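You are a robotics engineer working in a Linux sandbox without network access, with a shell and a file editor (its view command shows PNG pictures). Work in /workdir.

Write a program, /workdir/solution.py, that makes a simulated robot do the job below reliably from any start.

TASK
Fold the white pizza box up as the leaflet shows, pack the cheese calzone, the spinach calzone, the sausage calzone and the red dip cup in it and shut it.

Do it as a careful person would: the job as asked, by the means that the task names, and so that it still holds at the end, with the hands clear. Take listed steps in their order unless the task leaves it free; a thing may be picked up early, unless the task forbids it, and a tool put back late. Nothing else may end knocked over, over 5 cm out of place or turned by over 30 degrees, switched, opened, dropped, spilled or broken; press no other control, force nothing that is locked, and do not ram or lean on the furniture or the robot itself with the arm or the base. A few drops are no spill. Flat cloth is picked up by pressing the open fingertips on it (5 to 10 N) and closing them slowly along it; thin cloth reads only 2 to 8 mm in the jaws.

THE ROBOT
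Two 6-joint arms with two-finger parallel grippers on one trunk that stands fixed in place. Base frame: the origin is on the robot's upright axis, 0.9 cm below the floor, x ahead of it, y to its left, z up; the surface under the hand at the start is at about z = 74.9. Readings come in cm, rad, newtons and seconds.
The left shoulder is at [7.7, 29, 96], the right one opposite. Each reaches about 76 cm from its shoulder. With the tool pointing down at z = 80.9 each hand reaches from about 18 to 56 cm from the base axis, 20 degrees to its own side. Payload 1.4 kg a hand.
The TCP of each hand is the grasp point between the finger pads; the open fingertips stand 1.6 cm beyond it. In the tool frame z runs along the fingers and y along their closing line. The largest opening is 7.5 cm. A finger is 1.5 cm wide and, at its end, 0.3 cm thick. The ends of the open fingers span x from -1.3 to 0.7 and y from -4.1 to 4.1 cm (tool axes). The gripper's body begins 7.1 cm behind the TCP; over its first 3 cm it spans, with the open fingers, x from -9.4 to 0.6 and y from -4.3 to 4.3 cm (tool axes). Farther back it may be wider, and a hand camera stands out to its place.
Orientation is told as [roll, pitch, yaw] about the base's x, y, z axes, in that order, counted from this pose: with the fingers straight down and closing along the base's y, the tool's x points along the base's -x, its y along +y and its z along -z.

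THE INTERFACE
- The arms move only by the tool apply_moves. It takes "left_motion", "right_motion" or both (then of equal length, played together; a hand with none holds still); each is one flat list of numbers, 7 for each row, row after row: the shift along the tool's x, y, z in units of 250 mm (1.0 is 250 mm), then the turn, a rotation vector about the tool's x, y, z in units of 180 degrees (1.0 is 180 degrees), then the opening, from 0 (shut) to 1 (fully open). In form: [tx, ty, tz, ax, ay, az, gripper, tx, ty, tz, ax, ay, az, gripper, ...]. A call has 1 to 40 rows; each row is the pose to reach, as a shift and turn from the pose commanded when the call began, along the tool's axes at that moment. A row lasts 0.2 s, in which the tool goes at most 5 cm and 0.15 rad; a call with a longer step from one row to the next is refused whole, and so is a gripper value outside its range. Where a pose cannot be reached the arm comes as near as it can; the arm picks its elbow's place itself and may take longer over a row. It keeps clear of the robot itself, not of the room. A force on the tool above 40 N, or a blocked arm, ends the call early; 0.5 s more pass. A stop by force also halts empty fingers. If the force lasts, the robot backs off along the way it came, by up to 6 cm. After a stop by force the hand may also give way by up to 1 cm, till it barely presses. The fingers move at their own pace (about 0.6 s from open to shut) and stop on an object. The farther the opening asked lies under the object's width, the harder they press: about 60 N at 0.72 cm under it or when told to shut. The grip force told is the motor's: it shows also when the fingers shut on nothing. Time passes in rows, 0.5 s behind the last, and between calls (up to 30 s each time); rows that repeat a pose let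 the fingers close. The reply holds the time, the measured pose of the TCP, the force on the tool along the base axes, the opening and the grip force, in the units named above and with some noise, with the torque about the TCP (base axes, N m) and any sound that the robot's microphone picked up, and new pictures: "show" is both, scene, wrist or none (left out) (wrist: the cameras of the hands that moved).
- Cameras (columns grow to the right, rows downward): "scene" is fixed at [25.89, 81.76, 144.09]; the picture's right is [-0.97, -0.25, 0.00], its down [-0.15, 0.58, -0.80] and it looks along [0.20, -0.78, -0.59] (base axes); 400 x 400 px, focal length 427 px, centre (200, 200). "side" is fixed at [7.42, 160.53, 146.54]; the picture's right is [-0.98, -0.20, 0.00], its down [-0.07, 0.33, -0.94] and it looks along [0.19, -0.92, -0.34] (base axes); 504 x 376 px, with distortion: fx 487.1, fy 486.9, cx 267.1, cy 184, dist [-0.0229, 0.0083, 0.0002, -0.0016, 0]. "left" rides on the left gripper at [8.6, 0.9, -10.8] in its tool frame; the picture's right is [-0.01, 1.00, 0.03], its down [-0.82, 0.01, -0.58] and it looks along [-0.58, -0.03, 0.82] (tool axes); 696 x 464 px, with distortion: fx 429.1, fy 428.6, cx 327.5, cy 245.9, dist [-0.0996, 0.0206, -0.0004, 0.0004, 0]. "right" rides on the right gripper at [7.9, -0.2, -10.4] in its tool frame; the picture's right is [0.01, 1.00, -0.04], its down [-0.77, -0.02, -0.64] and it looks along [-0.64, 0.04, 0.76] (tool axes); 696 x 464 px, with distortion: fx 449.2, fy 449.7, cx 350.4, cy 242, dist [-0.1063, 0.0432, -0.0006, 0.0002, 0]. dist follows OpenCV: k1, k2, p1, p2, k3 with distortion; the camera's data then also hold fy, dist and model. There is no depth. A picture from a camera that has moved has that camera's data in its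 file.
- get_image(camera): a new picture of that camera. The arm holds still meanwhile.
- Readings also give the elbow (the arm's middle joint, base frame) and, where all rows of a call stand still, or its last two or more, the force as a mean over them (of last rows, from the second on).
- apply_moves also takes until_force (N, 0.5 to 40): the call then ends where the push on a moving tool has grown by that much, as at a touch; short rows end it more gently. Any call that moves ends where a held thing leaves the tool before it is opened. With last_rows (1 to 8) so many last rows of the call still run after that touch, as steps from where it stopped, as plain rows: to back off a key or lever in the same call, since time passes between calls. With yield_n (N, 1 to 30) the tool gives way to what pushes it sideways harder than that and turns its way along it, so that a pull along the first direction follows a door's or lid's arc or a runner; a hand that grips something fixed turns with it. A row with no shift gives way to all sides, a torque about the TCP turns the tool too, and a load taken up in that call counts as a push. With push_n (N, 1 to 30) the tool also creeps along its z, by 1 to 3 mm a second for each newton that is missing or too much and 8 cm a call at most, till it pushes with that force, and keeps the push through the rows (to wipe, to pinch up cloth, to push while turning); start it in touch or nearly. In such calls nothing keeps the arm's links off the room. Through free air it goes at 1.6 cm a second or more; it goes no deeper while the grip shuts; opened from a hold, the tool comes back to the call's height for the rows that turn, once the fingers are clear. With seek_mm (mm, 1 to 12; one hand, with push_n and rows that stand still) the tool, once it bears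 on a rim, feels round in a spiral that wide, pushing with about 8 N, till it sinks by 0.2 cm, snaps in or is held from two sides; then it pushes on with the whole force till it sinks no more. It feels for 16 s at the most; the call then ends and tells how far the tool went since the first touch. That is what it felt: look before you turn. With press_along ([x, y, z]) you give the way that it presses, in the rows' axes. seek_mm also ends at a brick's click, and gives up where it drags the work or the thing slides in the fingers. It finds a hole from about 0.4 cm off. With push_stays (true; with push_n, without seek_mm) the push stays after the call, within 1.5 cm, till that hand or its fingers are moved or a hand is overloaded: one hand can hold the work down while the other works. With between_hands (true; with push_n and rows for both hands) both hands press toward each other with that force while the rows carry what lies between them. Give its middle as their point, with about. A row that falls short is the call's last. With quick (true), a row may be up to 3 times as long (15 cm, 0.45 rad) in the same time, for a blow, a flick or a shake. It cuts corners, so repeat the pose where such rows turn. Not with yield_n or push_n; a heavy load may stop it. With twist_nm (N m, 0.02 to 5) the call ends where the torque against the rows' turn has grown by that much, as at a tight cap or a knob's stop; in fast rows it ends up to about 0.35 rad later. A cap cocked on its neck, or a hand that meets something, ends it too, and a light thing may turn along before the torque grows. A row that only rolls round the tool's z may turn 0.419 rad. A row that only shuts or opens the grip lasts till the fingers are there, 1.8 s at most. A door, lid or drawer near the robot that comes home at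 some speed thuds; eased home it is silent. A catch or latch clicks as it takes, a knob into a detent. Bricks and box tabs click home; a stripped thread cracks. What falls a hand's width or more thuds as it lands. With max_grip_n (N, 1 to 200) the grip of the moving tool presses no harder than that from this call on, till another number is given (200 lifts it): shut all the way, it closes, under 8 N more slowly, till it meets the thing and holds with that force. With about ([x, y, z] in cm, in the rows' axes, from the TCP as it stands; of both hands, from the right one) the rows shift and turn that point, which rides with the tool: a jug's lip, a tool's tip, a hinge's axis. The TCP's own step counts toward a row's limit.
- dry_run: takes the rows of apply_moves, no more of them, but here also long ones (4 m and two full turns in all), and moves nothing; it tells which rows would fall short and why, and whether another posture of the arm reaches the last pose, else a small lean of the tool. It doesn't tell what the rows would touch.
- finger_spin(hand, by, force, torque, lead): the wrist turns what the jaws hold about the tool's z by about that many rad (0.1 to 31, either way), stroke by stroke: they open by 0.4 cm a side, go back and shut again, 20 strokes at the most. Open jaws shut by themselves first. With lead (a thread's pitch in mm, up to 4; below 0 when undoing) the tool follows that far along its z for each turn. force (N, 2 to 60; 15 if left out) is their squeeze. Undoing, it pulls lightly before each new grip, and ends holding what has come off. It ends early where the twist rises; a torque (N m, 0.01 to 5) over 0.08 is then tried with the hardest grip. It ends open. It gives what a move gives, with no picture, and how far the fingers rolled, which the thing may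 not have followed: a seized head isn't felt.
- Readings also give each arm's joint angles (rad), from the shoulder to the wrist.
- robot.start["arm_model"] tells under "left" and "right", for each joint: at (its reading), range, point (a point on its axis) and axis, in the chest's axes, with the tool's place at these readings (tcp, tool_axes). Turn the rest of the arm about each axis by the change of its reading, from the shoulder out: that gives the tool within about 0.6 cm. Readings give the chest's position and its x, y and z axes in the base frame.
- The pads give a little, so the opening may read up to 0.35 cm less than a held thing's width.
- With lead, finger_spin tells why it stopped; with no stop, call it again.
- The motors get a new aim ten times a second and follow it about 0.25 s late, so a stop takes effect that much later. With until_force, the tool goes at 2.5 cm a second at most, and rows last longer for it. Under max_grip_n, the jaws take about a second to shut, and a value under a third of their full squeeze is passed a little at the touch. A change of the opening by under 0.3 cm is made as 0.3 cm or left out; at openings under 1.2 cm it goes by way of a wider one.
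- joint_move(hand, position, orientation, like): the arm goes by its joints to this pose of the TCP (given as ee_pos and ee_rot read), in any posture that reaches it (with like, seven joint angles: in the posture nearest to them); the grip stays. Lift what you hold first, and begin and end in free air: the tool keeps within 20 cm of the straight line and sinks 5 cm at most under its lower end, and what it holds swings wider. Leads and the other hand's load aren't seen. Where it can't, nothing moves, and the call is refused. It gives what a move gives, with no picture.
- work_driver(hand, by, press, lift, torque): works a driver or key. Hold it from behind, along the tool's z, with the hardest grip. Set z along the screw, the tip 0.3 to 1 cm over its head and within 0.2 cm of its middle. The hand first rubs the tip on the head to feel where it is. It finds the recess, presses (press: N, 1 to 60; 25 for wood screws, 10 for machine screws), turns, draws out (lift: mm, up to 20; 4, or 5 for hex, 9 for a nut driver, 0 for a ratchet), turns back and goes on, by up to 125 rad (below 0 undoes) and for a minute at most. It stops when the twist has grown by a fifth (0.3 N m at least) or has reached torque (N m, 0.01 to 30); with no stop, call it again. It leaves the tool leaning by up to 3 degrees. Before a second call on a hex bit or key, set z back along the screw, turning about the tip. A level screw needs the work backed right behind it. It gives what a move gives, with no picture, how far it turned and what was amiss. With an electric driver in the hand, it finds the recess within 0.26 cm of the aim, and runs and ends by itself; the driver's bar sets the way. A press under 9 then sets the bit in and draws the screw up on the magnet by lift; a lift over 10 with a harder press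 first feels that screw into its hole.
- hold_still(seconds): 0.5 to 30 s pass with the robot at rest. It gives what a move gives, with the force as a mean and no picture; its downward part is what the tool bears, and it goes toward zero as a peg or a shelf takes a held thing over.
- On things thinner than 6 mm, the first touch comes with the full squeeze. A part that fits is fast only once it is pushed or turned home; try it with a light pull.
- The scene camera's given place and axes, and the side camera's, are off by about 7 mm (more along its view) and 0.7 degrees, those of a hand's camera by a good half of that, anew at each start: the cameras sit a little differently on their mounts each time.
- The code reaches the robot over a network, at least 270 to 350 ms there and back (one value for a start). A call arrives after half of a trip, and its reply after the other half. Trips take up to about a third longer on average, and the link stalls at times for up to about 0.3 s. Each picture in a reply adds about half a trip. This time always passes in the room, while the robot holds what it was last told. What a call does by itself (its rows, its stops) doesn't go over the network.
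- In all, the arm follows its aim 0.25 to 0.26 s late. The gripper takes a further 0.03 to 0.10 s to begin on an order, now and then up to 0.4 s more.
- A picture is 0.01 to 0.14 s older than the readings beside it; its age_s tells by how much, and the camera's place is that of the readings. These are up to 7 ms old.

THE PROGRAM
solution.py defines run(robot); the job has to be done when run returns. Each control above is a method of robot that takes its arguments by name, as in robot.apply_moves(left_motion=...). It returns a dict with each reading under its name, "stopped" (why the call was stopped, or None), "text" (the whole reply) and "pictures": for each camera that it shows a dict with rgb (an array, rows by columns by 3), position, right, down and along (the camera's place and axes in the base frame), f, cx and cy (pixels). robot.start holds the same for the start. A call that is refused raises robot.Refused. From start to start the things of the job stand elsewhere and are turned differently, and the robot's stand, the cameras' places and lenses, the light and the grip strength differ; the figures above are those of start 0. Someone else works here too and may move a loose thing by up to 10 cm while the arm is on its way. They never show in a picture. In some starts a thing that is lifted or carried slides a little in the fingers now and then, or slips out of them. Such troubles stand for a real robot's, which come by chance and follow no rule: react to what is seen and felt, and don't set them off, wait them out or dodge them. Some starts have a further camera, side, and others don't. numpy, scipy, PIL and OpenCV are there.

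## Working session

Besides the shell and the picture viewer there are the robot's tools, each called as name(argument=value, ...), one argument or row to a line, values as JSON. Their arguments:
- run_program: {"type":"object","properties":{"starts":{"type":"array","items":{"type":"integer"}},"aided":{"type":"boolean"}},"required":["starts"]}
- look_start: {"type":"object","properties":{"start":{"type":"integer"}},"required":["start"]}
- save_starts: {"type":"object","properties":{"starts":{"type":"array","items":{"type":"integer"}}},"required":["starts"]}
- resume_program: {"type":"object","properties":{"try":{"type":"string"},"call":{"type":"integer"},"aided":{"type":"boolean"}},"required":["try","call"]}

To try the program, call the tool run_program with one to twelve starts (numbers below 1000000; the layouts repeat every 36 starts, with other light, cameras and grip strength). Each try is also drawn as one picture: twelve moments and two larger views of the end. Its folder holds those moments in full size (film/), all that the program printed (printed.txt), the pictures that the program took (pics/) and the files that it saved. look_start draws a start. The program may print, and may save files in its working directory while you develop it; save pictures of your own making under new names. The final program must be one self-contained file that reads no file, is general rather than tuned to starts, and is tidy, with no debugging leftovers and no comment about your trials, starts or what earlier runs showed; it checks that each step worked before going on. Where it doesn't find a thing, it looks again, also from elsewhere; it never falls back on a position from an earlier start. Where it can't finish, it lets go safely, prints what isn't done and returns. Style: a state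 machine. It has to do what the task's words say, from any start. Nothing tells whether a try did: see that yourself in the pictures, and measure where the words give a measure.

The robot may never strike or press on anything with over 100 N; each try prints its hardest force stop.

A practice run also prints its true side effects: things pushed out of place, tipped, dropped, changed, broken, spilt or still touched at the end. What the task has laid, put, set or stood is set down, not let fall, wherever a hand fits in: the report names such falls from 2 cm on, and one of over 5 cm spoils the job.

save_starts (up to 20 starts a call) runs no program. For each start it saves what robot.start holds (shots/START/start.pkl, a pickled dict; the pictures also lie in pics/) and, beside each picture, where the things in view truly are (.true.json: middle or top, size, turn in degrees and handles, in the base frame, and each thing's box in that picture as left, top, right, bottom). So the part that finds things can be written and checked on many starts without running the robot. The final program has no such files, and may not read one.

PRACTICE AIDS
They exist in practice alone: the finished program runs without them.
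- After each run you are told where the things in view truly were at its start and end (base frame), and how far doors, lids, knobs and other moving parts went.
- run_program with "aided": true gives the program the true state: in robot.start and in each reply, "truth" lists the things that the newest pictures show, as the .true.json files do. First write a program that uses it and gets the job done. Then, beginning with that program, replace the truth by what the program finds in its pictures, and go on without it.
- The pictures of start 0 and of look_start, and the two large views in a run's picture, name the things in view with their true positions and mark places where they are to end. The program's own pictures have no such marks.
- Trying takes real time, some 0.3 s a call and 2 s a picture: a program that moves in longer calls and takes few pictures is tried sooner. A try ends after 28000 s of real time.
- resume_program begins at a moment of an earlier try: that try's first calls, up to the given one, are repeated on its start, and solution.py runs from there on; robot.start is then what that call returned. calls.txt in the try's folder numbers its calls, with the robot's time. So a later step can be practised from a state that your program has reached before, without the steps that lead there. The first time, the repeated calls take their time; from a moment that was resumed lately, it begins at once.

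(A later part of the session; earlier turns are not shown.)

run_program(
  starts=[5,7,15,11,3,4,10,13,20,22,26,29],
  aided=true,
)

```text
start 5: the program ran to its end; ended at 299 s after 76 calls; force stops 0; side effects: none; picture: runs/076_start5/film.png
truly, at the start (base frame, cm): white pizza box middle [33.0, 17.0, 75.0], turned -177.0 degrees; cheese calzone middle [51.8, 42.2, 75.9], turned -169.0 degrees; white pizza box inside top [33.0, 16.8, 75.2], turned -177.0 degrees; spinach calzone middle [38.9, -45.2, 75.9], turned 125.0 degrees; sausage calzone middle [24.7, 43.5, 75.9], turned 169.0 degrees; red dip cup middle [41.9, -27.5, 76.2], turned -160.0 degrees; white pizza box right lid wing middle [22.6, -10.1, 75.0], turned to 0.0 degrees (shut 90.0, open 0.0); white pizza box front wall middle [32.3, 30.3, 75.0], turned to -0.0 degrees (shut 90.0, open 0.0); white pizza box lid middle [34.3, -9.1, 75.0], turned to 0.0 degrees (shut 90.0, open 0.0); white pizza box right back ear middle [20.9, 3.1, 75.0], turned to 0.0 degrees (shut 90.0, open 0.0); white pizza box wall top middle [32.2, 33.2, 75.0], turned to -0.0 degrees (shut 90.0, open 0.0); white pizza box back wall middle [33.7, 3.6, 75.0], turned to -0.0 degrees (shut 90.0, open 0.0); white pizza box inner wall middle [32.0, 36.2, 75.0], turned to 0.0 degrees (shut 90.0, open 0.0); white pizza box right side middle [20.2, 16.3, 75.0], turned to 0.0 degrees (shut 90.0, open 0.0); white pizza box left side middle [45.8, 17.6, 75.0], turned to 0.0 degrees (shut 90.0, open 0.0); white pizza box right front ear middle [19.5, 29.5, 75.0], turned to -0.0 degrees (shut 90.0, open 0.0)
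truly, at the end (base frame, cm): white pizza box middle [33.6, 17.3, 75.1], turned -177.0 degrees; cheese calzone middle [51.8, 42.2, 75.9], turned -169.0 degrees; white pizza box inside top [33.6, 17.2, 75.2], turned -177.0 degrees; spinach calzone middle [38.9, -45.2, 75.9], turned 125.0 degrees; sausage calzone middle [24.7, 43.5, 75.9], turned 169.0 degrees; red dip cup middle [41.9, -27.5, 76.2], turned -160.0 degrees; white pizza box lid flap middle [35.9, -20.9, 75.8], turned to 19.6 degrees (shut 90.0, open 0.0); white pizza box inner wall middle [32.4, 36.5, 75.7], turned to 11.3 degrees (shut 90.0, open 0.0); white pizza box wall top middle [32.6, 33.6, 75.1], turned to 2.7 degrees (shut 90.0, open 0.0); white pizza box lid middle [35.2, -8.7, 75.0], turned to 0.0 degrees (shut 90.0, open 0.0); white pizza box front wall middle [32.8, 30.6, 75.1], turned to -0.0 degrees (shut 90.0, open 0.0); white pizza box right front ear middle [20.0, 29.8, 75.1], turned to 0.0 degrees (shut 90.0, open 0.0); white pizza box right lid wing middle [23.4, -9.8, 75.1], turned to 0.1 degrees (shut 90.0, open 0.0); white pizza box left lid wing middle [47.0, -8.4, 75.1], turned to 0.1 degrees (shut 90.0, open 0.0); white pizza box left front ear middle [45.5, 31.3, 75.4], turned to 0.0 degrees (shut 90.0, open 0.0); white pizza box back wall middle [34.4, 4.0, 75.1], turned to -0.0 degrees (shut 90.0, open 0.0)
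truly, parts that move: white pizza box right lid wing turns from 90 (shut) to 0 (open) degrees: 0 at the start, 0 to 0.1 on the way, 0.1 at the end; white pizza box front wall turns from 90 (shut) to 0 (open) degrees: -0 at the start, -0.1 to 0.1 on the way, -0 at the end; white pizza box lid turns from 90 (shut) to 0 (open) degrees: 0 at the start, 0 to 0 on the way, 0 at the end; white pizza box right back ear turns from 90 (shut) to 0 (open) degrees: 0 at the start, 0 to 0 on the way, 0 at the end; white pizza box wall top turns from 90 (shut) to 0 (open) degrees: -0 at the start, -0 to 15.1 on the way, 2.7 at the end; white pizza box back wall turns from 90 (shut) to 0 (open) degrees: -0 at the start, -0 to -0 on the way, -0 at the end; white pizza box inner wall turns from 90 (shut) to 0 (open) degrees: 0 at the start, -0.1 to 33.7 on the way, 11.3 at the end; white pizza box right side turns from 90 (shut) to 0 (open) degrees: 0 at the start, 0 to 0 on the way, 0 at the end
[76] END SURVEY faults 0 cpu 22

start 7: the program ran to its end; ended at 349 s after 92 calls; force stops 0; side effects: none; picture: runs/076_start7/film.png
truly, at the start (base frame, cm): white pizza box middle [44.5, 5.7, 73.8], turned 165.0 degrees; cheese calzone middle [34.0, 35.0, 74.7], turned 25.0 degrees; white pizza box inside top [44.4, 5.5, 74.0], turned 165.0 degrees; spinach calzone middle [49.7, 50.0, 74.7], turned -79.0 degrees; sausage calzone middle [58.2, -32.2, 74.7], turned 52.0 degrees; red dip cup middle [56.1, -42.5, 75.0], turned 37.0 degrees; white pizza box right front ear middle [35.6, 21.9, 73.8], turned to -0.0 degrees (shut 90.0, open 0.0); white pizza box front wall middle [48.0, 18.6, 73.8], turned to -0.0 degrees (shut 90.0, open 0.0); white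 pizza box wall top middle [48.8, 21.4, 73.8], turned to -0.0 degrees (shut 90.0, open 0.0); white pizza box inner wall middle [49.6, 24.3, 73.8], turned to 0.0 degrees (shut 90.0, open 0.0); white pizza box right side middle [32.1, 9.1, 73.8], turned to 0.0 degrees (shut 90.0, open 0.0); white pizza box lid flap middle [34.2, -31.4, 73.8], turned to 0.0 degrees (shut 90.0, open 0.0); white pizza box left front ear middle [60.3, 15.1, 73.8], turned to -0.0 degrees (shut 90.0, open 0.0); white pizza box right back ear middle [28.6, -3.7, 73.8], turned to 0.0 degrees (shut 90.0, open 0.0); white pizza box left side middle [56.8, 2.3, 73.8], turned to 0.0 degrees (shut 90.0, open 0.0); white pizza box back wall middle [40.9, -7.1, 73.8], turned to -0.0 degrees (shut 90.0, open 0.0)
truly, at the end (base frame, cm): white pizza box middle [43.8, 5.3, 73.8], turned 164.0 degrees; cheese calzone middle [34.0, 35.0, 74.7], turned 25.0 degrees; white pizza box inside top [43.8, 5.1, 74.0], turned 164.0 degrees; spinach calzone middle [49.7, 50.0, 74.7], turned -79.0 degrees; sausage calzone middle [58.2, -32.2, 74.7], turned 52.0 degrees; red dip cup middle [56.1, -42.5, 75.0], turned 37.0 degrees; white pizza box lid flap middle [33.5, -31.6, 74.6], turned to 20.2 degrees (shut 90.0, open 0.0); white pizza box lid middle [36.8, -19.9, 73.8], turned to -0.0 degrees (shut 90.0, open 0.0); white pizza box right lid wing middle [25.3, -17.1, 73.8], turned to 0.0 degrees (shut 90.0, open 0.0); white pizza box left lid wing middle [48.1, -23.4, 73.8], turned to 0.1 degrees (shut 90.0, open 0.0); white pizza box right front ear middle [35.1, 21.5, 73.8], turned to 0.0 degrees (shut 90.0, open 0.0); white pizza box back wall middle [40.3, -7.6, 73.8], turned to 0.0 degrees (shut 90.0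, open 0.0); white pizza box right back ear middle [27.9, -4.0, 73.8], turned to 0.0 degrees (shut 90.0, open 0.0); white pizza box left back ear middle [52.6, -10.9, 73.8], turned to 0.1 degrees (shut 90.0, open 0.0); white pizza box inner wall middle [49.0, 23.7, 74.6], turned to 16.3 degrees (shut 90.0, open 0.0); white pizza box wall top middle [48.2, 21.0, 73.8], turned to 0.1 degrees (shut 90.0, open 0.0)
truly, parts that move: white pizza box right front ear turns from 90 (shut) to 0 (open) degrees: -0 at the start, -0 to -0 on the way, 0 at the end; white pizza box front wall turns from 90 (shut) to 0 (open) degrees: -0 at the start, -0.1 to -0 on the way, -0 at the end; white pizza box wall top turns from 90 (shut) to 0 (open) degrees: -0 at the start, -0 to 8.7 on the way, 0.1 at the end; white pizza box inner wall turns from 90 (shut) to 0 (open) degrees: 0 at the start, -0.1 to 41 on the way, 16.3 at the end; white pizza box right side turns from 90 (shut) to 0 (open) degrees: 0 at the start, 0 to 0.1 on the way, 0.1 at the end; white pizza box lid flap turns from 90 (shut) to 0 (open) degrees: 0 at the start, 0 to 47.9 on the way, 20.2 at the end; white pizza box left front ear turns from 90 (shut) to 0 (open) degrees: -0 at the start, -0 to -0 on the way, 0 at the end; white pizza box right back ear turns from 90 (shut) to 0 (open) degrees: 0 at the start, 0 to 0 on the way, 0 at the end
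[92] END SURVEY faults 0 cpu 20

start 15: the program ran to its end; ended at 268 s after 74 calls; force stops 0; side effects: none; picture: runs/076_start15/film.png
truly, at the start (base frame, cm): white pizza box middle [43.3, 8.7, 73.8], turned -155.0 degrees; cheese calzone middle [51.0, 50.4, 74.6], turned 96.0 degrees; white pizza box inside top [43.4, 8.6, 73.9], turned -155.0 degrees; spinach calzone middle [46.3, -35.0, 74.6], turned -2.0 degrees; sausage calzone middle [41.3, 47.8, 74.6], turned -18.0 degrees; red dip cup middle [28.8, -19.1, 74.9], turned 60.0 degrees; white pizza box right side middle [31.7, 3.3, 73.8], turned to 0.0 degrees (shut 90.0, open 0.0); white pizza box inner wall middle [35.2, 26.2, 73.8], turned to 0.0 degrees (shut 90.0, open 0.0); white pizza box wall top middle [36.4, 23.5, 73.8], turned to -0.0 degrees (shut 90.0, open 0.0); white pizza box right back ear middle [37.3, -8.7, 73.8], turned to 0.0 degrees (shut 90.0, open 0.0); white pizza box front wall middle [37.7, 20.8, 73.8], turned to -0.0 degrees (shut 90.0, open 0.0); white pizza box right front ear middle [26.1, 15.3, 73.8], turned to -0.0 degrees (shut 90.0, open 0.0); white pizza box left front ear middle [49.3, 26.1, 73.8], turned to -0.0 degrees (shut 90.0, open 0.0); white pizza box back wall middle [49.0, -3.4, 73.8], turned to -0.0 degrees (shut 90.0, open 0.0); white pizza box right lid wing middle [43.8, -20.3, 73.8], turned to 0.0 degrees (shut 90.0, open 0.0); white pizza box left side middle [54.9, 14.1, 73.8], turned to 0.0 degrees (shut 90.0, open 0.0)
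truly, at the end (base frame, cm): white pizza box middle [43.0, 9.4, 73.8], turned -155.0 degrees; cheese calzone middle [51.0, 50.4, 74.6], turned 96.0 degrees; white pizza box inside top [43.1, 9.2, 73.9], turned -155.0 degrees; spinach calzone middle [46.3, -35.0, 74.6], turned -2.0 degrees; sausage calzone middle [41.3, 47.8, 74.6], turned -18.0 degrees; red dip cup middle [28.8, -19.1, 74.9], turned 60.0 degrees; white pizza box right back ear middle [37.1, -8.0, 74.6], turned to 0.0 degrees (shut 90.0, open 0.0); white pizza box back wall middle [48.6, -2.7, 73.8], turned to 0.0 degrees (shut 90.0, open 0.0); white pizza box right lid wing middle [43.5, -19.6, 73.8], turned to 0.1 degrees (shut 90.0, open 0.0); white pizza box lid middle [54.1, -14.3, 73.8], turned to 0.0 degrees (shut 90.0, open 0.0); white pizza box right side middle [31.5, 4.0, 74.7], turned to 19.5 degrees (shut 90.0, open 0.0); white pizza box left back ear middle [60.2, 2.8, 74.3], turned to 0.0 degrees (shut 90.0, open 0.0); white pizza box left lid wing middle [64.9, -9.6, 73.8], turned to 0.1 degrees (shut 90.0, open 0.0); white pizza box inner wall middle [34.8, 26.8, 74.1], turned to 4.0 degrees (shut 90.0, open 0.0); white pizza box left side middle [54.6, 14.8, 74.3], turned to 11.6 degrees (shut 90.0, open 0.0); white pizza box lid flap middle [59.2, -25.4, 74.5], turned to 18.7 degrees (shut 90.0, open 0.0)
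truly, parts that move: white pizza box right side turns from 90 (shut) to 0 (open) degrees: 0 at the start, 0 to 19.5 on the way, 19.5 at the end; white pizza box inner wall turns from 90 (shut) to 0 (open) degrees: 0 at the start, 0 to 20.3 on the way, 4 at the end; white pizza box wall top turns from 90 (shut) to 0 (open) degrees: -0 at the start, -0 to 17.2 on the way, 3.6 at the end; white pizza box right back ear turns from 90 (shut) to 0 (open) degrees: 0 at the start, 0 to 0 on the way, 0 at the end; white pizza box front wall turns from 90 (shut) to 0 (open) degrees: -0 at the start, -0.1 to 0.1 on the way, -0.1 at the end; white pizza box right front ear turns from 90 (shut) to 0 (open) degrees: -0 at the start, -0 to -0 on the way, 0 at the end; white pizza box left front ear turns from 90 (shut) to 0 (open) degrees: -0 at the start, -0 to -0 on the way, 0 at the end; white pizza box back wall turns from 90 (shut) to 0 (open) degrees: -0 at the start, -0 to -0 on the way, 0 at the end
[74] END SURVEY faults 0 cpu 17

start 11: the program ran to its end; ended at 302 s after 78 calls; force stops 0; side effects: none; picture: runs/076_start11/film.png
truly, at the start (base frame, cm): white pizza box middle [35.1, 24.9, 74.3], turned -179.0 degrees; cheese calzone middle [57.2, -20.5, 75.1], turned 58.0 degrees; white pizza box inside top [35.1, 24.8, 74.4], turned -179.0 degrees; spinach calzone middle [48.1, 52.4, 75.1], turned 96.0 degrees; sausage calzone middle [30.3, 55.9, 75.1], turned -27.0 degrees; red dip cup middle [35.5, -21.8, 75.4], turned -22.0 degrees; white pizza box right front ear middle [22.1, 38.0, 74.3], turned to -0.0 degrees (shut 90.0, open 0.0); white pizza box right side middle [22.3, 24.7, 74.3], turned to 0.0 degrees (shut 90.0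, open 0.0); white pizza box front wall middle [34.9, 38.2, 74.3], turned to -0.0 degrees (shut 90.0, open 0.0); white pizza box wall top middle [34.9, 41.2, 74.3], turned to -0.0 degrees (shut 90.0, open 0.0); white pizza box lid flap middle [35.8, -13.5, 74.3], turned to 0.0 degrees (shut 90.0, open 0.0); white pizza box inner wall middle [34.8, 44.2, 74.3], turned to 0.0 degrees (shut 90.0, open 0.0); white pizza box right back ear middle [22.6, 11.5, 74.3], turned to 0.0 degrees (shut 90.0, open 0.0); white pizza box back wall middle [35.4, 11.6, 74.3], turned to -0.0 degrees (shut 90.0, open 0.0); white pizza box left front ear middle [47.7, 38.4, 74.3], turned to -0.0 degrees (shut 90.0, open 0.0); white pizza box left side middle [48.0, 25.1, 74.3], turned to 0.0 degrees (shut 90.0, open 0.0)
truly, at the end (base frame, cm): white pizza box middle [35.3, 25.6, 74.3], turned -180.0 degrees; cheese calzone middle [57.2, -20.5, 75.1], turned 58.0 degrees; white pizza box inside top [35.3, 25.4, 74.4], turned -180.0 degrees; spinach calzone middle [48.1, 52.4, 75.1], turned 96.0 degrees; sausage calzone middle [30.3, 55.9, 75.1], turned -27.0 degrees; red dip cup middle [35.5, -21.8, 75.4], turned -22.0 degrees; white pizza box lid flap middle [35.6, -12.7, 75.0], turned to 18.7 degrees (shut 90.0, open 0.0); white pizza box inner wall middle [35.1, 44.8, 74.9], turned to 12.0 degrees (shut 90.0, open 0.0); white pizza box right front ear middle [22.3, 38.8, 74.3], turned to 0.0 degrees (shut 90.0, open 0.0); white pizza box wall top middle [35.1, 41.9, 74.3], turned to 1.5 degrees (shut 90.0, open 0.0); white pizza box front wall middle [35.1, 38.9, 74.3], turned to -0.0 degrees (shut 90.0, open 0.0); white pizza box lid middle [35.5, -0.5, 74.3], turned to 0.0 degrees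 (shut 90.0, open 0.0); white pizza box left lid wing middle [47.2, -0.8, 74.9], turned to 18.2 degrees (shut 90.0, open 0.0); white pizza box right lid wing middle [23.7, -1.0, 74.3], turned to 0.0 degrees (shut 90.0, open 0.0); white pizza box right side middle [22.4, 25.5, 74.3], turned to 0.0 degrees (shut 90.0, open 0.0); white pizza box left front ear middle [47.9, 39.0, 74.8], turned to 0.1 degrees (shut 90.0, open 0.0)
truly, parts that move: white pizza box right front ear turns from 90 (shut) to 0 (open) degrees: -0 at the start, -0 to -0 on the way, 0 at the end; white pizza box right side turns from 90 (shut) to 0 (open) degrees: 0 at the start, 0 to 0 on the way, 0 at the end; white pizza box front wall turns from 90 (shut) to 0 (open) degrees: -0 at the start, -0.1 to -0 on the way, -0 at the end; white pizza box wall top turns from 90 (shut) to 0 (open) degrees: -0 at the start, -0 to 13.6 on the way, 1.5 at the end; white pizza box lid flap turns from 90 (shut) to 0 (open) degrees: 0 at the start, 0 to 48.8 on the way, 18.7 at the end; white pizza box inner wall turns from 90 (shut) to 0 (open) degrees: 0 at the start, -0.1 to 34.4 on the way, 12 at the end; white pizza box right back ear turns from 90 (shut) to 0 (open) degrees: 0 at the start, 0 to 0 on the way, 0 at the end; white pizza box back wall turns from 90 (shut) to 0 (open) degrees: -0 at the start, -0.1 to -0 on the way, 0 at the end
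[78] END SURVEY faults 0 cpu 18

start 3: the program ran to its end; ended at 332 s after 90 calls; force stops 0; side effects: none; picture: runs/076_start3/film.png
truly, at the start (base frame, cm): white pizza box middle [42.3, 1.0, 75.1], turned 167.0 degrees; cheese calzone middle [54.0, -54.3, 76.0], turned 153.0 degrees; white pizza box inside top [42.3, 0.8, 75.3], turned 167.0 degrees; spinach calzone middle [75.6, 29.1, 76.0], turned -4.0 degrees; sausage calzone middle [49.2, 38.9, 76.0], turned -42.0 degrees; red dip cup middle [24.9, -39.3, 76.3], turned 67.0 degrees; white pizza box right front ear middle [32.7, 16.7, 75.1], turned to -0.0 degrees (shut 90.0, open 0.0); white pizza box right back ear middle [26.9, -9.1, 75.1], turned to 0.0 degrees (shut 90.0, open 0.0); white pizza box right side middle [29.8, 3.8, 75.1], turned to 0.0 degrees (shut 90.0, open 0.0); white pizza box right lid wing middle [25.0, -22.2, 75.1], turned to 0.0 degrees (shut 90.0, open 0.0); white pizza box front wall middle [45.2, 14.0, 75.1], turned to -0.0 degrees (shut 90.0, open 0.0); white pizza box back wall middle [39.4, -12.0, 75.1], turned to -0.0 degrees (shut 90.0, open 0.0); white pizza box wall top middle [45.9, 16.9, 75.1], turned to -0.0 degrees (shut 90.0, open 0.0); white pizza box inner wall middle [46.5, 19.8, 75.1], turned to 0.0 degrees (shut 90.0, open 0.0); white pizza box lid middle [36.6, -24.5, 75.1], turned to 0.0 degrees (shut 90.0, open 0.0); white pizza box left front ear middle [57.7, 11.1, 75.1], turned to -0.0 degrees (shut 90.0, open 0.0)
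truly, at the end (base frame, cm): white pizza box middle [42.7, 0.8, 75.1], turned 169.0 degrees; cheese calzone middle [54.0, -54.3, 76.0], turned 153.0 degrees; white pizza box inside top [42.6, 0.6, 75.3], turned 169.0 degrees; spinach calzone middle [75.6, 29.1, 76.0], turned -4.0 degrees; sausage calzone middle [49.2, 38.9, 76.0], turned -42.0 degrees; red dip cup middle [24.8, -39.3, 76.3], turned 68.0 degrees; white pizza box lid flap middle [35.3, -36.8, 75.9], turned to 19.4 degrees (shut 90.0, open 0.0); white pizza box lid middle [37.6, -24.9, 75.1], turned to 0.0 degrees (shut 90.0, open 0.0); white pizza box right lid wing middle [26.0, -22.9, 75.1], turned to 0.1 degrees (shut 90.0, open 0.0); white pizza box left lid wing middle [49.1, -27.5, 75.1], turned to 0.1 degrees (shut 90.0, open 0.0); white pizza box back wall middle [40.1, -12.3, 75.1], turned to 0.0 degrees (shut 90.0, open 0.0); white pizza box right back ear middle [27.6, -9.8, 75.5], turned to 0.0 degrees (shut 90.0, open 0.0); white pizza box right front ear middle [32.7, 16.3, 75.5], turned to 0.0 degrees (shut 90.0, open 0.0); white pizza box left back ear middle [52.7, -14.7, 75.1], turned to 0.1 degrees (shut 90.0, open 0.0); white pizza box inner wall middle [46.4, 19.6, 75.8], turned to 10.2 degrees (shut 90.0, open 0.0); white pizza box wall top middle [45.8, 16.8, 75.2], turned to 3.7 degrees (shut 90.0, open 0.0)
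truly, parts that move: white pizza box right front ear turns from 90 (shut) to 0 (open) degrees: -0 at the start, -0 to -0 on the way, 0 at the end; white pizza box right back ear turns from 90 (shut) to 0 (open) degrees: 0 at the start, 0 to 0 on the way, 0 at the end; white pizza box right side turns from 90 (shut) to 0 (open) degrees: 0 at the start, 0 to 8.1 on the way, 8.1 at the end; white pizza box right lid wing turns from 90 (shut) to 0 (open) degrees: 0 at the start, 0 to 0.1 on the way, 0.1 at the end; white pizza box front wall turns from 90 (shut) to 0 (open) degrees: -0 at the start, -0.1 to -0 on the way, -0 at the end; white pizza box back wall turns from 90 (shut) to 0 (open) degrees: -0 at the start, -0 to -0 on the way, 0 at the end; white pizza box wall top turns from 90 (shut) to 0 (open) degrees: -0 at the start, -0 to 18 on the way, 3.7 at the end; white pizza box inner wall turns from 90 (shut) to 0 (open) degrees: 0 at the start, -0.4 to 31.6 on the way, 10.2 at the end
[90] END SURVEY faults 0 cpu 21

start 4: the program ran to its end; ended at 224 s after 62 calls; force stops 0; side effects: none; picture: runs/076_start4/film.png
truly, at the start (base frame, cm): white pizza box middle [47.8, 12.9, 74.3], turned -167.0 degrees; cheese calzone middle [53.7, 49.6, 75.2], turned -90.0 degrees; white pizza box inside top [47.8, 12.7, 74.5], turned -167.0 degrees; spinach calzone middle [75.0, -23.3, 75.2], turned -135.0 degrees; sausage calzone middle [39.9, 50.2, 75.2], turned 90.0 degrees; red dip cup middle [49.9, -37.0, 75.5], turned 29.0 degrees; white pizza box right front ear middle [32.3, 22.8, 74.3], turned to -0.0 degrees (shut 90.0, open 0.0); white pizza box wall top middle [44.0, 28.8, 74.3], turned to -0.0 degrees (shut 90.0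, open 0.0); white pizza box front wall middle [44.7, 25.9, 74.3], turned to -0.0 degrees (shut 90.0, open 0.0); white pizza box inner wall middle [43.3, 31.6, 74.3], turned to 0.0 degrees (shut 90.0, open 0.0); white pizza box right side middle [35.3, 9.9, 74.3], turned to 0.0 degrees (shut 90.0, open 0.0); white pizza box left front ear middle [57.2, 28.7, 74.3], turned to -0.0 degrees (shut 90.0, open 0.0); white pizza box right back ear middle [38.4, -2.9, 74.3], turned to 0.0 degrees (shut 90.0, open 0.0); white pizza box right lid wing middle [42.4, -15.6, 74.3], turned to 0.0 degrees (shut 90.0, open 0.0); white pizza box left side middle [60.3, 15.9, 74.3], turned to 0.0 degrees (shut 90.0, open 0.0); white pizza box back wall middle [50.9, -0.1, 74.3], turned to -0.0 degrees (shut 90.0, open 0.0)
truly, at the end (base frame, cm): white pizza box middle [46.8, 13.3, 74.3], turned -168.0 degrees; cheese calzone middle [53.7, 49.6, 75.2], turned -90.0 degrees; white pizza box inside top [46.9, 13.1, 74.5], turned -168.0 degrees; spinach calzone middle [75.0, -23.3, 75.2], turned -135.0 degrees; sausage calzone middle [39.9, 50.2, 75.2], turned 90.0 degrees; red dip cup middle [49.9, -37.0, 75.5], turned 29.0 degrees; white pizza box lid flap middle [54.7, -24.2, 75.1], turned to 19.2 degrees (shut 90.0, open 0.0); white pizza box right lid wing middle [40.7, -15.0, 74.3], turned to 0.1 degrees (shut 90.0, open 0.0); white pizza box lid middle [52.2, -12.3, 74.3], turned to 0.0 degrees (shut 90.0, open 0.0); white pizza box inner wall middle [42.9, 32.0, 75.1], turned to 15.7 degrees (shut 90.0, open 0.0); white pizza box left lid wing middle [63.8, -10.2, 74.3], turned to 0.1 degrees (shut 90.0, open 0.0); white pizza box right front ear middle [31.6, 23.7, 74.5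], turned to 0.0 degrees (shut 90.0, open 0.0); white pizza box wall top middle [43.5, 29.3, 74.3], turned to 0.7 degrees (shut 90.0, open 0.0); white pizza box front wall middle [44.1, 26.3, 74.3], turned to -0.0 degrees (shut 90.0, open 0.0); white pizza box right back ear middle [37.0, -2.3, 74.5], turned to 0.0 degrees (shut 90.0, open 0.0); white pizza box back wall middle [49.5, 0.3, 74.3], turned to 0.0 degrees (shut 90.0, open 0.0)
truly, parts that move: white pizza box right front ear turns from 90 (shut) to 0 (open) degrees: -0 at the start, -0 to -0 on the way, 0 at the end; white pizza box wall top turns from 90 (shut) to 0 (open) degrees: -0 at the start, -0 to 9.6 on the way, 0.7 at the end; white pizza box front wall turns from 90 (shut) to 0 (open) degrees: -0 at the start, -0.1 to -0 on the way, -0 at the end; white pizza box inner wall turns from 90 (shut) to 0 (open) degrees: 0 at the start, -0.4 to 41.2 on the way, 15.7 at the end; white pizza box right side turns from 90 (shut) to 0 (open) degrees: 0 at the start, 0 to 3.8 on the way, 3.8 at the end; white pizza box left front ear turns from 90 (shut) to 0 (open) degrees: -0 at the start, -0 to -0 on the way, 0 at the end; white pizza box right back ear turns from 90 (shut) to 0 (open) degrees: 0 at the start, 0 to 0 on the way, 0 at the end; white pizza box right lid wing turns from 90 (shut) to 0 (open) degrees: 0 at the start, 0 to 0.1 on the way, 0.1 at the end
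[62] END SURVEY faults 0 cpu 16

start 10: the program ran to its end; ended at 316 s after 82 calls; force stops 0; side effects: none; picture: runs/076_start10/film.png
truly, at the start (base frame, cm): white pizza box middle [42.4, 15.9, 74.4], turned 144.0 degrees; cheese calzone middle [41.8, 49.5, 75.3], turned 107.0 degrees; white pizza box inside top [42.3, 15.8, 74.6], turned 144.0 degrees; spinach calzone middle [42.8, -36.3, 75.3], turned -169.0 degrees; sausage calzone middle [74.8, 34.9, 75.3], turned -80.0 degrees; red dip cup middle [58.1, -22.7, 75.6], turned -137.0 degrees; white pizza box right side middle [32.0, 23.5, 74.4], turned to 0.0 degrees (shut 90.0, open 0.0); white pizza box right back ear middle [24.2, 12.7, 74.4], turned to 0.0 degrees (shut 90.0, open 0.0); white pizza box back wall middle [34.5, 5.2, 74.4], turned to -0.0 degrees (shut 90.0, open 0.0); filling hopper middle [34.2, -64.0, 77.5], turned 76.0 degrees; white pizza box right front ear middle [39.8, 34.2, 74.4], turned to -0.0 degrees (shut 90.0, open 0.0); white pizza box right lid wing middle [17.2, 1.5, 74.4], turned to 0.0 degrees (shut 90.0, open 0.0); yellow finger guard middle [41.0, -65.7, 77.4], turned 76.0 degrees; white pizza box lid middle [27.0, -5.2, 74.4], turned to 0.0 degrees (shut 90.0, open 0.0); white pizza box front wall middle [50.2, 26.7, 74.4], turned to -0.0 degrees (shut 90.0, open 0.0); yellow finger guard middle [44.9, -66.6, 77.4], turned 76.0 degrees
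truly, at the end (base frame, cm): white pizza box middle [42.0, 15.8, 74.4], turned 143.0 degrees; cheese calzone middle [41.8, 49.5, 75.3], turned 107.0 degrees; white pizza box inside top [41.9, 15.7, 74.6], turned 143.0 degrees; spinach calzone middle [42.8, -36.3, 75.3], turned -169.0 degrees; sausage calzone middle [74.8, 34.9, 75.3], turned -80.0 degrees; red dip cup middle [58.1, -22.7, 75.6], turned -137.0 degrees; white pizza box lid middle [26.3, -5.1, 74.4], turned to -0.0 degrees (shut 90.0, open 0.0); white pizza box back wall middle [34.0, 5.1, 74.4], turned to 0.0 degrees (shut 90.0, open 0.0); white pizza box right lid wing middle [16.6, 1.7, 74.4], turned to 0.0 degrees (shut 90.0, open 0.0); white pizza box right back ear middle [23.8, 12.8, 75.0], turned to 0.0 degrees (shut 90.0, open 0.0); white pizza box left lid wing middle [35.5, -12.4, 74.9], turned to 13.1 degrees (shut 90.0, open 0.0); white pizza box left back ear middle [44.3, -2.5, 74.8], turned to 0.0 degrees (shut 90.0, open 0.0); white pizza box right front ear middle [39.7, 34.0, 75.0], turned to 0.0 degrees (shut 90.0, open 0.0); white pizza box lid flap middle [18.9, -15.0, 74.4], turned to 0.2 degrees (shut 90.0, open 0.0); white pizza box right side middle [31.7, 23.4, 75.0], turned to 12.7 degrees (shut 90.0, open 0.0); white pizza box left side middle [52.2, 8.2, 74.8], turned to 6.8 degrees (shut 90.0, open 0.0)
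truly, parts that move: white pizza box right side turns from 90 (shut) to 0 (open) degrees: 0 at the start, 0 to 12.7 on the way, 12.7 at the end; white pizza box right back ear turns from 90 (shut) to 0 (open) degrees: 0 at the start, 0 to 0 on the way, 0 at the end; white pizza box back wall turns from 90 (shut) to 0 (open) degrees: -0 at the start, -0 to -0 on the way, 0 at the end; white pizza box right front ear turns from 90 (shut) to 0 (open) degrees: -0 at the start, -0 to -0 on the way, 0 at the end; white pizza box right lid wing turns from 90 (shut) to 0 (open) degrees: 0 at the start, 0 to 0 on the way, 0 at the end; white pizza box lid turns from 90 (shut) to 0 (open) degrees: 0 at the start, 0 to 0 on the way, -0 at the end; white pizza box front wall turns from 90 (shut) to 0 (open) degrees: -0 at the start, -0.1 to 0.1 on the way, -0.1 at the end; white pizza box left side turns from 90 (shut) to 0 (open) degrees: 0 at the start, 0 to 6.8 on the way, 6.8 at the end
[82] END SURVEY faults 0 cpu 18

start 13: the program ran to its end; ended at 318 s after 91 calls; force stops 0; side effects: none; picture: runs/076_start13/film.png
truly, at the start (base frame, cm): white pizza box middle [45.4, 5.5, 74.2], turned -177.0 degrees; cheese calzone middle [24.8, 33.7, 75.1], turned -105.0 degrees; white pizza box inside top [45.4, 5.4, 74.4], turned -177.0 degrees; spinach calzone middle [63.7, -50.8, 75.1], turned 0.0 degrees; sausage calzone middle [57.8, 42.8, 75.1], turned 89.0 degrees; red dip cup middle [51.8, -41.0, 75.4], turned -89.0 degrees; white pizza box right side middle [32.6, 4.8, 74.2], turned to 0.0 degrees (shut 90.0, open 0.0); white pizza box right front ear middle [31.8, 18.0, 74.2], turned to -0.0 degrees (shut 90.0, open 0.0); white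 pizza box front wall middle [44.6, 18.8, 74.2], turned to -0.0 degrees (shut 90.0, open 0.0); white pizza box wall top middle [44.4, 21.8, 74.2], turned to -0.0 degrees (shut 90.0, open 0.0); white pizza box inner wall middle [44.2, 24.8, 74.2], turned to 0.0 degrees (shut 90.0, open 0.0); white pizza box right back ear middle [33.4, -8.4, 74.2], turned to 0.0 degrees (shut 90.0, open 0.0); white pizza box back wall middle [46.2, -7.8, 74.2], turned to -0.0 degrees (shut 90.0, open 0.0); white pizza box lid flap middle [47.7, -32.9, 74.2], turned to 0.0 degrees (shut 90.0, open 0.0); white pizza box left side middle [58.2, 6.3, 74.2], turned to 0.0 degrees (shut 90.0, open 0.0); white pizza box left front ear middle [57.4, 19.5, 74.2], turned to -0.0 degrees (shut 90.0, open 0.0)
truly, at the end (base frame, cm): white pizza box middle [45.0, 6.3, 74.2], turned -176.0 degrees; cheese calzone middle [24.8, 33.7, 75.1], turned -105.0 degrees; white pizza box inside top [45.0, 6.1, 74.4], turned -176.0 degrees; spinach calzone middle [63.7, -50.8, 75.1], turned 0.0 degrees; sausage calzone middle [57.8, 42.8, 75.1], turned 89.0 degrees; red dip cup middle [51.8, -41.0, 75.4], turned -89.0 degrees; white pizza box lid flap middle [47.8, -32.0, 74.9], turned to 19.4 degrees (shut 90.0, open 0.0); white pizza box lid middle [46.9, -19.8, 74.2], turned to -0.0 degrees (shut 90.0, open 0.0); white pizza box right lid wing middle [35.2, -21.0, 74.7], turned to 12.5 degrees (shut 90.0, open 0.0); white pizza box left lid wing middle [58.7, -19.3, 74.2], turned to 0.1 degrees (shut 90.0, open 0.0); white pizza box inner wall middle [43.6, 25.4, 74.9], turned to 11.3 degrees (shut 90.0, open 0.0); white pizza box back wall middle [45.9, -7.0, 74.2], turned to 0.0 degrees (shut 90.0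, open 0.0); white pizza box right front ear middle [31.2, 18.6, 74.4], turned to 0.0 degrees (shut 90.0, open 0.0); white pizza box right back ear middle [33.2, -7.9, 74.4], turned to 0.0 degrees (shut 90.0, open 0.0); white pizza box wall top middle [43.8, 22.6, 74.2], turned to 2.5 degrees (shut 90.0, open 0.0); white pizza box left back ear middle [58.7, -6.0, 74.3], turned to 0.1 degrees (shut 90.0, open 0.0)
truly, parts that move: white pizza box right side turns from 90 (shut) to 0 (open) degrees: 0 at the start, 0 to 3.5 on the way, 3.5 at the end; white pizza box right front ear turns from 90 (shut) to 0 (open) degrees: -0 at the start, -0 to -0 on the way, 0 at the end; white pizza box front wall turns from 90 (shut) to 0 (open) degrees: -0 at the start, -0.1 to -0 on the way, -0 at the end; white pizza box wall top turns from 90 (shut) to 0 (open) degrees: -0 at the start, -0 to 15.1 on the way, 2.5 at the end; white pizza box inner wall turns from 90 (shut) to 0 (open) degrees: 0 at the start, -0.3 to 33.8 on the way, 11.3 at the end; white pizza box right back ear turns from 90 (shut) to 0 (open) degrees: 0 at the start, 0 to 0 on the way, 0 at the end; white pizza box back wall turns from 90 (shut) to 0 (open) degrees: -0 at the start, -0 to -0 on the way, 0 at the end; white pizza box lid flap turns from 90 (shut) to 0 (open) degrees: 0 at the start, 0 to 47.2 on the way, 19.4 at the end
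[91] END SURVEY faults 0 cpu 19

start 20: the program ran to its end; ended at 299 s after 76 calls; force stops 0; side effects: none; picture: runs/076_start20/film.png
truly, at the start (base frame, cm): white pizza box middle [41.6, 26.4, 73.8], turned 143.0 degrees; cheese calzone middle [68.8, 51.7, 74.6], turned -152.0 degrees; white pizza box inside top [41.5, 26.2, 73.9], turned 143.0 degrees; spinach calzone middle [56.4, -12.0, 74.6], turned 165.0 degrees; sausage calzone middle [29.7, 53.6, 74.6], turned 14.0 degrees; red dip cup middle [61.7, -35.3, 74.9], turned -72.0 degrees; white pizza box left lid wing middle [35.0, -1.9, 73.8], turned to 0.0 degrees (shut 90.0, open 0.0); white pizza box lid flap middle [18.4, -4.3, 73.8], turned to -0.0 degrees (shut 90.0, open 0.0); white pizza box lid middle [25.8, 5.6, 73.8], turned to -0.0 degrees (shut 90.0, open 0.0); white pizza box right back ear middle [23.4, 23.5, 73.8], turned to 0.0 degrees (shut 90.0, open 0.0); white pizza box right side middle [31.4, 34.1, 73.8], turned to 0.0 degrees (shut 90.0, open 0.0); white pizza box back wall middle [33.6, 15.8, 73.8], turned to -0.0 degrees (shut 90.0, open 0.0); white pizza box right lid wing middle [16.2, 12.4, 73.8], turned to 0.0 degrees (shut 90.0, open 0.0); white pizza box left back ear middle [43.8, 8.1, 73.8], turned to 0.0 degrees (shut 90.0, open 0.0); white pizza box right front ear middle [39.4, 44.7, 73.8], turned to 0.0 degrees (shut 90.0, open 0.0); white pizza box left side middle [51.8, 18.6, 73.8], turned to 0.0 degrees (shut 90.0, open 0.0)
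truly, at the end (base frame, cm): white pizza box middle [40.6, 26.1, 73.8], turned 142.0 degrees; cheese calzone middle [68.8, 51.7, 74.6], turned -152.0 degrees; white pizza box inside top [40.5, 26.0, 73.9], turned 142.0 degrees; spinach calzone middle [56.4, -12.0, 74.6], turned 165.0 degrees; red dip cup middle [61.7, -35.3, 74.9], turned -72.0 degrees; white pizza box lid middle [24.5, 5.6, 73.8], turned to 0.0 degrees (shut 90.0, open 0.0); white pizza box right lid wing middle [15.0, 12.6, 73.8], turned to -0.0 degrees (shut 90.0, open 0.0); white pizza box back wall middle [32.4, 15.6, 73.8], turned to -0.0 degrees (shut 90.0, open 0.0); white pizza box lid flap middle [16.9, -4.1, 73.8], turned to -0.0 degrees (shut 90.0, open 0.0); white pizza box left lid wing middle [33.6, -2.0, 73.8], turned to 0.2 degrees (shut 90.0, open 0.0); white pizza box right back ear middle [22.4, 23.6, 74.2], turned to 0.0 degrees (shut 90.0, open 0.0); white pizza box left back ear middle [42.5, 7.8, 74.0], turned to 0.0 degrees (shut 90.0, open 0.0); white pizza box right side middle [30.6, 34.0, 74.2], turned to 8.8 degrees (shut 90.0, open 0.0); white pizza box left side middle [50.7, 18.2, 74.0], turned to 4.2 degrees (shut 90.0, open 0.0); white pizza box front wall middle [48.9, 36.6, 73.8], turned to -0.0 degrees (shut 90.0, open 0.0); white pizza box right front ear middle [38.8, 44.4, 74.2], turned to 0.0 degrees (shut 90.0, open 0.0)
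truly, parts that move: white pizza box left lid wing turns from 90 (shut) to 0 (open) degrees: 0 at the start, 0 to 1 on the way, 0.2 at the end; white pizza box lid flap turns from 90 (shut) to 0 (open) degrees: -0 at the start, -0 to -0 on the way, -0 at the end; white pizza box lid turns from 90 (shut) to 0 (open) degrees: -0 at the start, -0 to -0 on the way, 0 at the end; white pizza box right back ear turns from 90 (shut) to 0 (open) degrees: 0 at the start, 0 to 0 on the way, 0 at the end; white pizza box right side turns from 90 (shut) to 0 (open) degrees: 0 at the start, 0 to 8.8 on the way, 8.8 at the end; white pizza box back wall turns from 90 (shut) to 0 (open) degrees: -0 at the start, -0.1 to -0 on the way, -0 at the end; white pizza box right lid wing turns from 90 (shut) to 0 (open) degrees: 0 at the start, 0 to 0 on the way, -0 at the end; white pizza box left back ear turns from 90 (shut) to 0 (open) degrees: 0 at the start, 0 to 0 on the way, 0 at the end
[76] END SURVEY faults 0 cpu 27

start 22: the program ran to its end; ended at 324 s after 91 calls; force stops 0; side effects: none; picture: runs/076_start22/film.png
truly, at the start (base frame, cm): white pizza box middle [41.6, 22.0, 73.5], turned -177.0 degrees; cheese calzone middle [31.1, -35.8, 74.4], turned 66.0 degrees; white pizza box inside top [41.6, 21.9, 73.7], turned -177.0 degrees; spinach calzone middle [27.0, 52.6, 74.4], turned 132.0 degrees; sausage calzone middle [55.5, 52.8, 74.4], turned 137.0 degrees; red dip cup middle [32.7, -17.6, 74.7], turned -81.0 degrees; white pizza box right front ear middle [28.2, 34.7, 73.5], turned to -0.0 degrees (shut 90.0, open 0.0); white pizza box right lid wing middle [31.0, -5.0, 73.5], turned to 0.0 degrees (shut 90.0, open 0.0);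 white pizza box right back ear middle [29.4, 8.2, 73.5], turned to 0.0 degrees (shut 90.0, open 0.0); white pizza box right side middle [28.8, 21.5, 73.5], turned to 0.0 degrees (shut 90.0, open 0.0); white pizza box front wall middle [41.0, 35.4, 73.5], turned to -0.0 degrees (shut 90.0, open 0.0); white pizza box wall top middle [40.8, 38.3, 73.5], turned to -0.0 degrees (shut 90.0, open 0.0); white pizza box inner wall middle [40.7, 41.3, 73.5], turned to 0.0 degrees (shut 90.0, open 0.0); white pizza box lid middle [42.8, -4.1, 73.5], turned to 0.0 degrees (shut 90.0, open 0.0); white pizza box back wall middle [42.2, 8.7, 73.5], turned to -0.0 degrees (shut 90.0, open 0.0); white pizza box lid flap middle [43.3, -16.4, 73.5], turned to 0.0 degrees (shut 90.0, open 0.0)
truly, at the end (base frame, cm): white pizza box middle [41.0, 23.2, 73.5], turned -176.0 degrees; cheese calzone middle [31.1, -35.8, 74.4], turned 66.0 degrees; white pizza box inside top [41.1, 23.0, 73.7], turned -176.0 degrees; spinach calzone middle [27.0, 52.6, 74.4], turned 132.0 degrees; sausage calzone middle [55.5, 52.8, 74.4], turned 137.0 degrees; red dip cup middle [32.1, -17.7, 74.7], turned -81.0 degrees; white pizza box lid flap middle [43.6, -15.0, 74.3], turned to 21.6 degrees (shut 90.0, open 0.0); white pizza box right front ear middle [27.5, 35.6, 74.1], turned to -0.0 degrees (shut 90.0, open 0.0); white pizza box inner wall middle [39.8, 42.3, 74.2], turned to 8.3 degrees (shut 90.0, open 0.0); white pizza box lid middle [42.8, -2.9, 73.5], turned to 0.3 degrees (shut 90.0, open 0.0); white pizza box wall top middle [39.9, 39.5, 73.5], turned to 4.8 degrees (shut 90.0, open 0.0); white pizza box front wall middle [40.1, 36.5, 73.5], turned to 0.0 degrees (shut 90.0, open 0.0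); white pizza box right lid wing middle [31.1, -4.0, 74.2], turned to 18.0 degrees (shut 90.0, open 0.0); white pizza box left lid wing middle [54.6, -2.4, 73.5], turned to 0.2 degrees (shut 90.0, open 0.0); white pizza box right side middle [28.3, 22.4, 74.1], turned to 13.4 degrees (shut 90.0, open 0.0); white pizza box left front ear middle [52.9, 37.3, 74.0], turned to 0.0 degrees (shut 90.0, open 0.0)
truly, parts that move: white pizza box right front ear turns from 90 (shut) to 0 (open) degrees: -0 at the start, -0 to -0 on the way, -0 at the end; white pizza box right lid wing turns from 90 (shut) to 0 (open) degrees: 0 at the start, 0 to 18 on the way, 18 at the end; white pizza box right back ear turns from 90 (shut) to 0 (open) degrees: 0 at the start, -0.1 to 0 on the way, -0.1 at the end; white pizza box right side turns from 90 (shut) to 0 (open) degrees: 0 at the start, 0 to 13.5 on the way, 13.4 at the end; white pizza box front wall turns from 90 (shut) to 0 (open) degrees: -0 at the start, -0.1 to 0.1 on the way, 0 at the end; white pizza box wall top turns from 90 (shut) to 0 (open) degrees: -0 at the start, -0 to 19 on the way, 4.8 at the end; white pizza box inner wall turns from 90 (shut) to 0 (open) degrees: 0 at the start, -0.4 to 28.7 on the way, 8.3 at the end; white pizza box lid turns from 90 (shut) to 0 (open) degrees: 0 at the start, 0 to 0.5 on the way, 0.3 at the end
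[91] END SURVEY faults 0 cpu 18

start 26: the program ran to its end; ended at 243 s after 62 calls; force stops 0; side effects: none; picture: runs/076_start26/film.png
truly, at the start (base frame, cm): white pizza box middle [46.6, 8.0, 74.0], turned -155.0 degrees; cheese calzone middle [52.5, 41.3, 74.8], turned -163.0 degrees; white pizza box inside top [46.7, 7.9, 74.1], turned -155.0 degrees; spinach calzone middle [38.6, 38.6, 74.8], turned -48.0 degrees; sausage calzone middle [74.1, -35.8, 74.8], turned -10.0 degrees; red dip cup middle [38.3, -38.8, 75.1], turned 140.0 degrees; white pizza box right front ear middle [29.4, 14.6, 74.0], turned to -0.0 degrees (shut 90.0, open 0.0); white pizza box wall top middle [39.7, 22.8, 74.0], turned to -0.0 degrees (shut 90.0, open 0.0); white pizza box front wall middle [40.9, 20.1, 74.0], turned to -0.0 degrees (shut 90.0, open 0.0); white pizza box inner wall middle [38.4, 25.5, 74.0], turned to 0.0 degrees (shut 90.0, open 0.0); white pizza box right side middle [35.0, 2.6, 74.0], turned to 0.0 degrees (shut 90.0, open 0.0); white pizza box right back ear middle [40.7, -9.4, 74.0], turned to 0.0 degrees (shut 90.0, open 0.0); white pizza box left front ear middle [52.5, 25.5, 74.0], turned to -0.0 degrees (shut 90.0, open 0.0); white pizza box right lid wing middle [47.2, -21.0, 74.0], turned to 0.0 degrees (shut 90.0, open 0.0); white pizza box back wall middle [52.3, -4.0, 74.0], turned to -0.0 degrees (shut 90.0, open 0.0); white pizza box left side middle [58.2, 13.5, 74.0], turned to 0.0 degrees (shut 90.0, open 0.0)
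truly, at the end (base frame, cm): white pizza box middle [44.8, 8.0, 74.0], turned -154.0 degrees; cheese calzone middle [52.5, 41.3, 74.8], turned -163.0 degrees; white pizza box inside top [44.9, 7.8, 74.1], turned -154.0 degrees; spinach calzone middle [38.6, 38.6, 74.8], turned -48.0 degrees; sausage calzone middle [74.1, -35.8, 74.8], turned -10.0 degrees; red dip cup middle [38.3, -38.8, 75.1], turned 140.0 degrees; white pizza box back wall middle [50.6, -4.0, 74.0], turned to -0.0 degrees (shut 90.0, open 0.0); white pizza box right back ear middle [39.1, -9.6, 74.0], turned to 0.0 degrees (shut 90.0, open 0.0); white pizza box lid middle [56.3, -15.5, 74.0], turned to 0.0 degrees (shut 90.0, open 0.0); white pizza box right lid wing middle [45.8, -21.0, 74.0], turned to 0.1 degrees (shut 90.0, open 0.0); white pizza box left back ear middle [62.1, 1.7, 74.0], turned to 0.0 degrees (shut 90.0, open 0.0); white pizza box right side middle [33.3, 2.3, 74.0], turned to 0.1 degrees (shut 90.0, open 0.0); white pizza box left lid wing middle [67.0, -10.6, 74.0], turned to 0.1 degrees (shut 90.0, open 0.0); white pizza box lid flap middle [61.7, -26.6, 74.1], turned to 2.5 degrees (shut 90.0, open 0.0); white pizza box inner wall middle [36.3, 25.2, 74.3], turned to 3.5 degrees (shut 90.0, open 0.0); white pizza box wall top middle [37.6, 22.6, 74.0], turned to 3.7 degrees (shut 90.0, open 0.0)
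truly, parts that move: white pizza box right front ear turns from 90 (shut) to 0 (open) degrees: -0 at the start, -0 to -0 on the way, 0 at the end; white pizza box wall top turns from 90 (shut) to 0 (open) degrees: -0 at the start, -0 to 19.3 on the way, 3.7 at the end; white pizza box front wall turns from 90 (shut) to 0 (open) degrees: -0 at the start, -0.3 to -0 on the way, -0 at the end; white pizza box inner wall turns from 90 (shut) to 0 (open) degrees: 0 at the start, 0 to 19.6 on the way, 3.5 at the end; white pizza box right side turns from 90 (shut) to 0 (open) degrees: 0 at the start, 0 to 0.1 on the way, 0.1 at the end; white pizza box right back ear turns from 90 (shut) to 0 (open) degrees: 0 at the start, 0 to 0 on the way, 0 at the end; white pizza box left front ear turns from 90 (shut) to 0 (open) degrees: -0 at the start, -0 to 0.1 on the way, 0.1 at the end; white pizza box right lid wing turns from 90 (shut) to 0 (open) degrees: 0 at the start, 0 to 0.1 on the way, 0.1 at the end
[62] END SURVEY faults 0 cpu 16

start 29: the program ran to its end; ended at 299 s after 77 calls; force stops 0; side effects: none; picture: runs/076_start29/film.png
truly, at the start (base frame, cm): white pizza box middle [45.3, 1.0, 74.0], turned 174.0 degrees; cheese calzone middle [46.8, 27.3, 74.9], turned -25.0 degrees; white pizza box inside top [45.3, 0.8, 74.1], turned 174.0 degrees; spinach calzone middle [67.3, 27.2, 74.9], turned -26.0 degrees; sausage calzone middle [58.1, -41.2, 74.9], turned 1.0 degrees; red dip cup middle [43.9, -43.1, 75.1], turned 96.0 degrees; white pizza box right lid wing middle [30.7, -24.1, 74.0], turned to 0.0 degrees (shut 90.0, open 0.0); white pizza box lid middle [42.5, -25.0, 74.0], turned to 0.0 degrees (shut 90.0, open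 0.0); white pizza box right back ear middle [31.2, -10.8, 74.0], turned to 0.0 degrees (shut 90.0, open 0.0); white pizza box back wall middle [43.9, -12.3, 74.0], turned to -0.0 degrees (shut 90.0, open 0.0); white pizza box lid flap middle [41.2, -37.3, 74.0], turned to 0.0 degrees (shut 90.0, open 0.0); white pizza box left lid wing middle [54.2, -26.7, 74.0], turned to 0.0 degrees (shut 90.0, open 0.0); white pizza box right side middle [32.6, 2.3, 74.0], turned to 0.0 degrees (shut 90.0, open 0.0); white pizza box left back ear middle [56.6, -13.6, 74.0], turned to 0.0 degrees (shut 90.0, open 0.0); white pizza box right front ear middle [34.0, 15.5, 74.0], turned to -0.0 degrees (shut 90.0, open 0.0); white pizza box left side middle [58.1, -0.4, 74.0], turned to 0.0 degrees (shut 90.0, open 0.0)
truly, at the end (base frame, cm): white pizza box middle [45.7, 1.3, 74.0], turned 173.0 degrees; cheese calzone middle [46.8, 27.3, 74.9], turned -24.0 degrees; white pizza box inside top [45.7, 1.2, 74.1], turned 173.0 degrees; spinach calzone middle [67.3, 27.2, 74.9], turned -26.0 degrees; sausage calzone middle [58.1, -41.2, 74.9], turned 1.0 degrees; red dip cup middle [43.9, -43.1, 75.1], turned 96.0 degrees; white pizza box lid flap middle [41.1, -36.7, 74.8], turned to 21.8 degrees (shut 90.0, open 0.0); white pizza box right lid wing middle [30.8, -23.5, 74.5], turned to 13.4 degrees (shut 90.0, open 0.0); white pizza box lid middle [42.6, -24.6, 74.0], turned to 0.0 degrees (shut 90.0, open 0.0); white pizza box left lid wing middle [54.2, -26.4, 74.5], turned to 13.7 degrees (shut 90.0, open 0.0); white pizza box right back ear middle [31.5, -10.3, 74.7], turned to 0.0 degrees (shut 90.0, open 0.0); white pizza box back wall middle [44.1, -11.9, 74.0], turned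 to -0.0 degrees (shut 90.0, open 0.0); white pizza box right front ear middle [34.7, 16.0, 74.7], turned to -0.0 degrees (shut 90.0, open 0.0); white pizza box left back ear middle [56.8, -13.4, 74.0], turned to 0.1 degrees (shut 90.0, open 0.0); white pizza box inner wall middle [48.0, 20.4, 74.0], turned to -0.0 degrees (shut 90.0, open 0.0); white pizza box wall top middle [47.7, 17.5, 74.0], turned to 0.0 degrees (shut 90.0, open 0.0)
truly, parts that move: white pizza box right lid wing turns from 90 (shut) to 0 (open) degrees: 0 at the start, 0 to 38 on the way, 13.4 at the end; white pizza box lid turns from 90 (shut) to 0 (open) degrees: 0 at the start, -0.1 to 0.1 on the way, 0 at the end; white pizza box right back ear turns from 90 (shut) to 0 (open) degrees: 0 at the start, 0 to 0 on the way, 0 at the end; white pizza box back wall turns from 90 (shut) to 0 (open) degrees: -0 at the start, -0.1 to 0.1 on the way, -0 at the end; white pizza box lid flap turns from 90 (shut) to 0 (open) degrees: 0 at the start, 0 to 47.6 on the way, 21.8 at the end; white pizza box left lid wing turns from 90 (shut) to 0 (open) degrees: 0 at the start, 0 to 13.7 on the way, 13.7 at the end; white pizza box right side turns from 90 (shut) to 0 (open) degrees: 0 at the start, 0 to 41.6 on the way, 14.8 at the end; white pizza box left back ear turns from 90 (shut) to 0 (open) degrees: 0 at the start, 0 to 0.1 on the way, 0.1 at the end
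[77] END SURVEY faults 0 cpu 17
```

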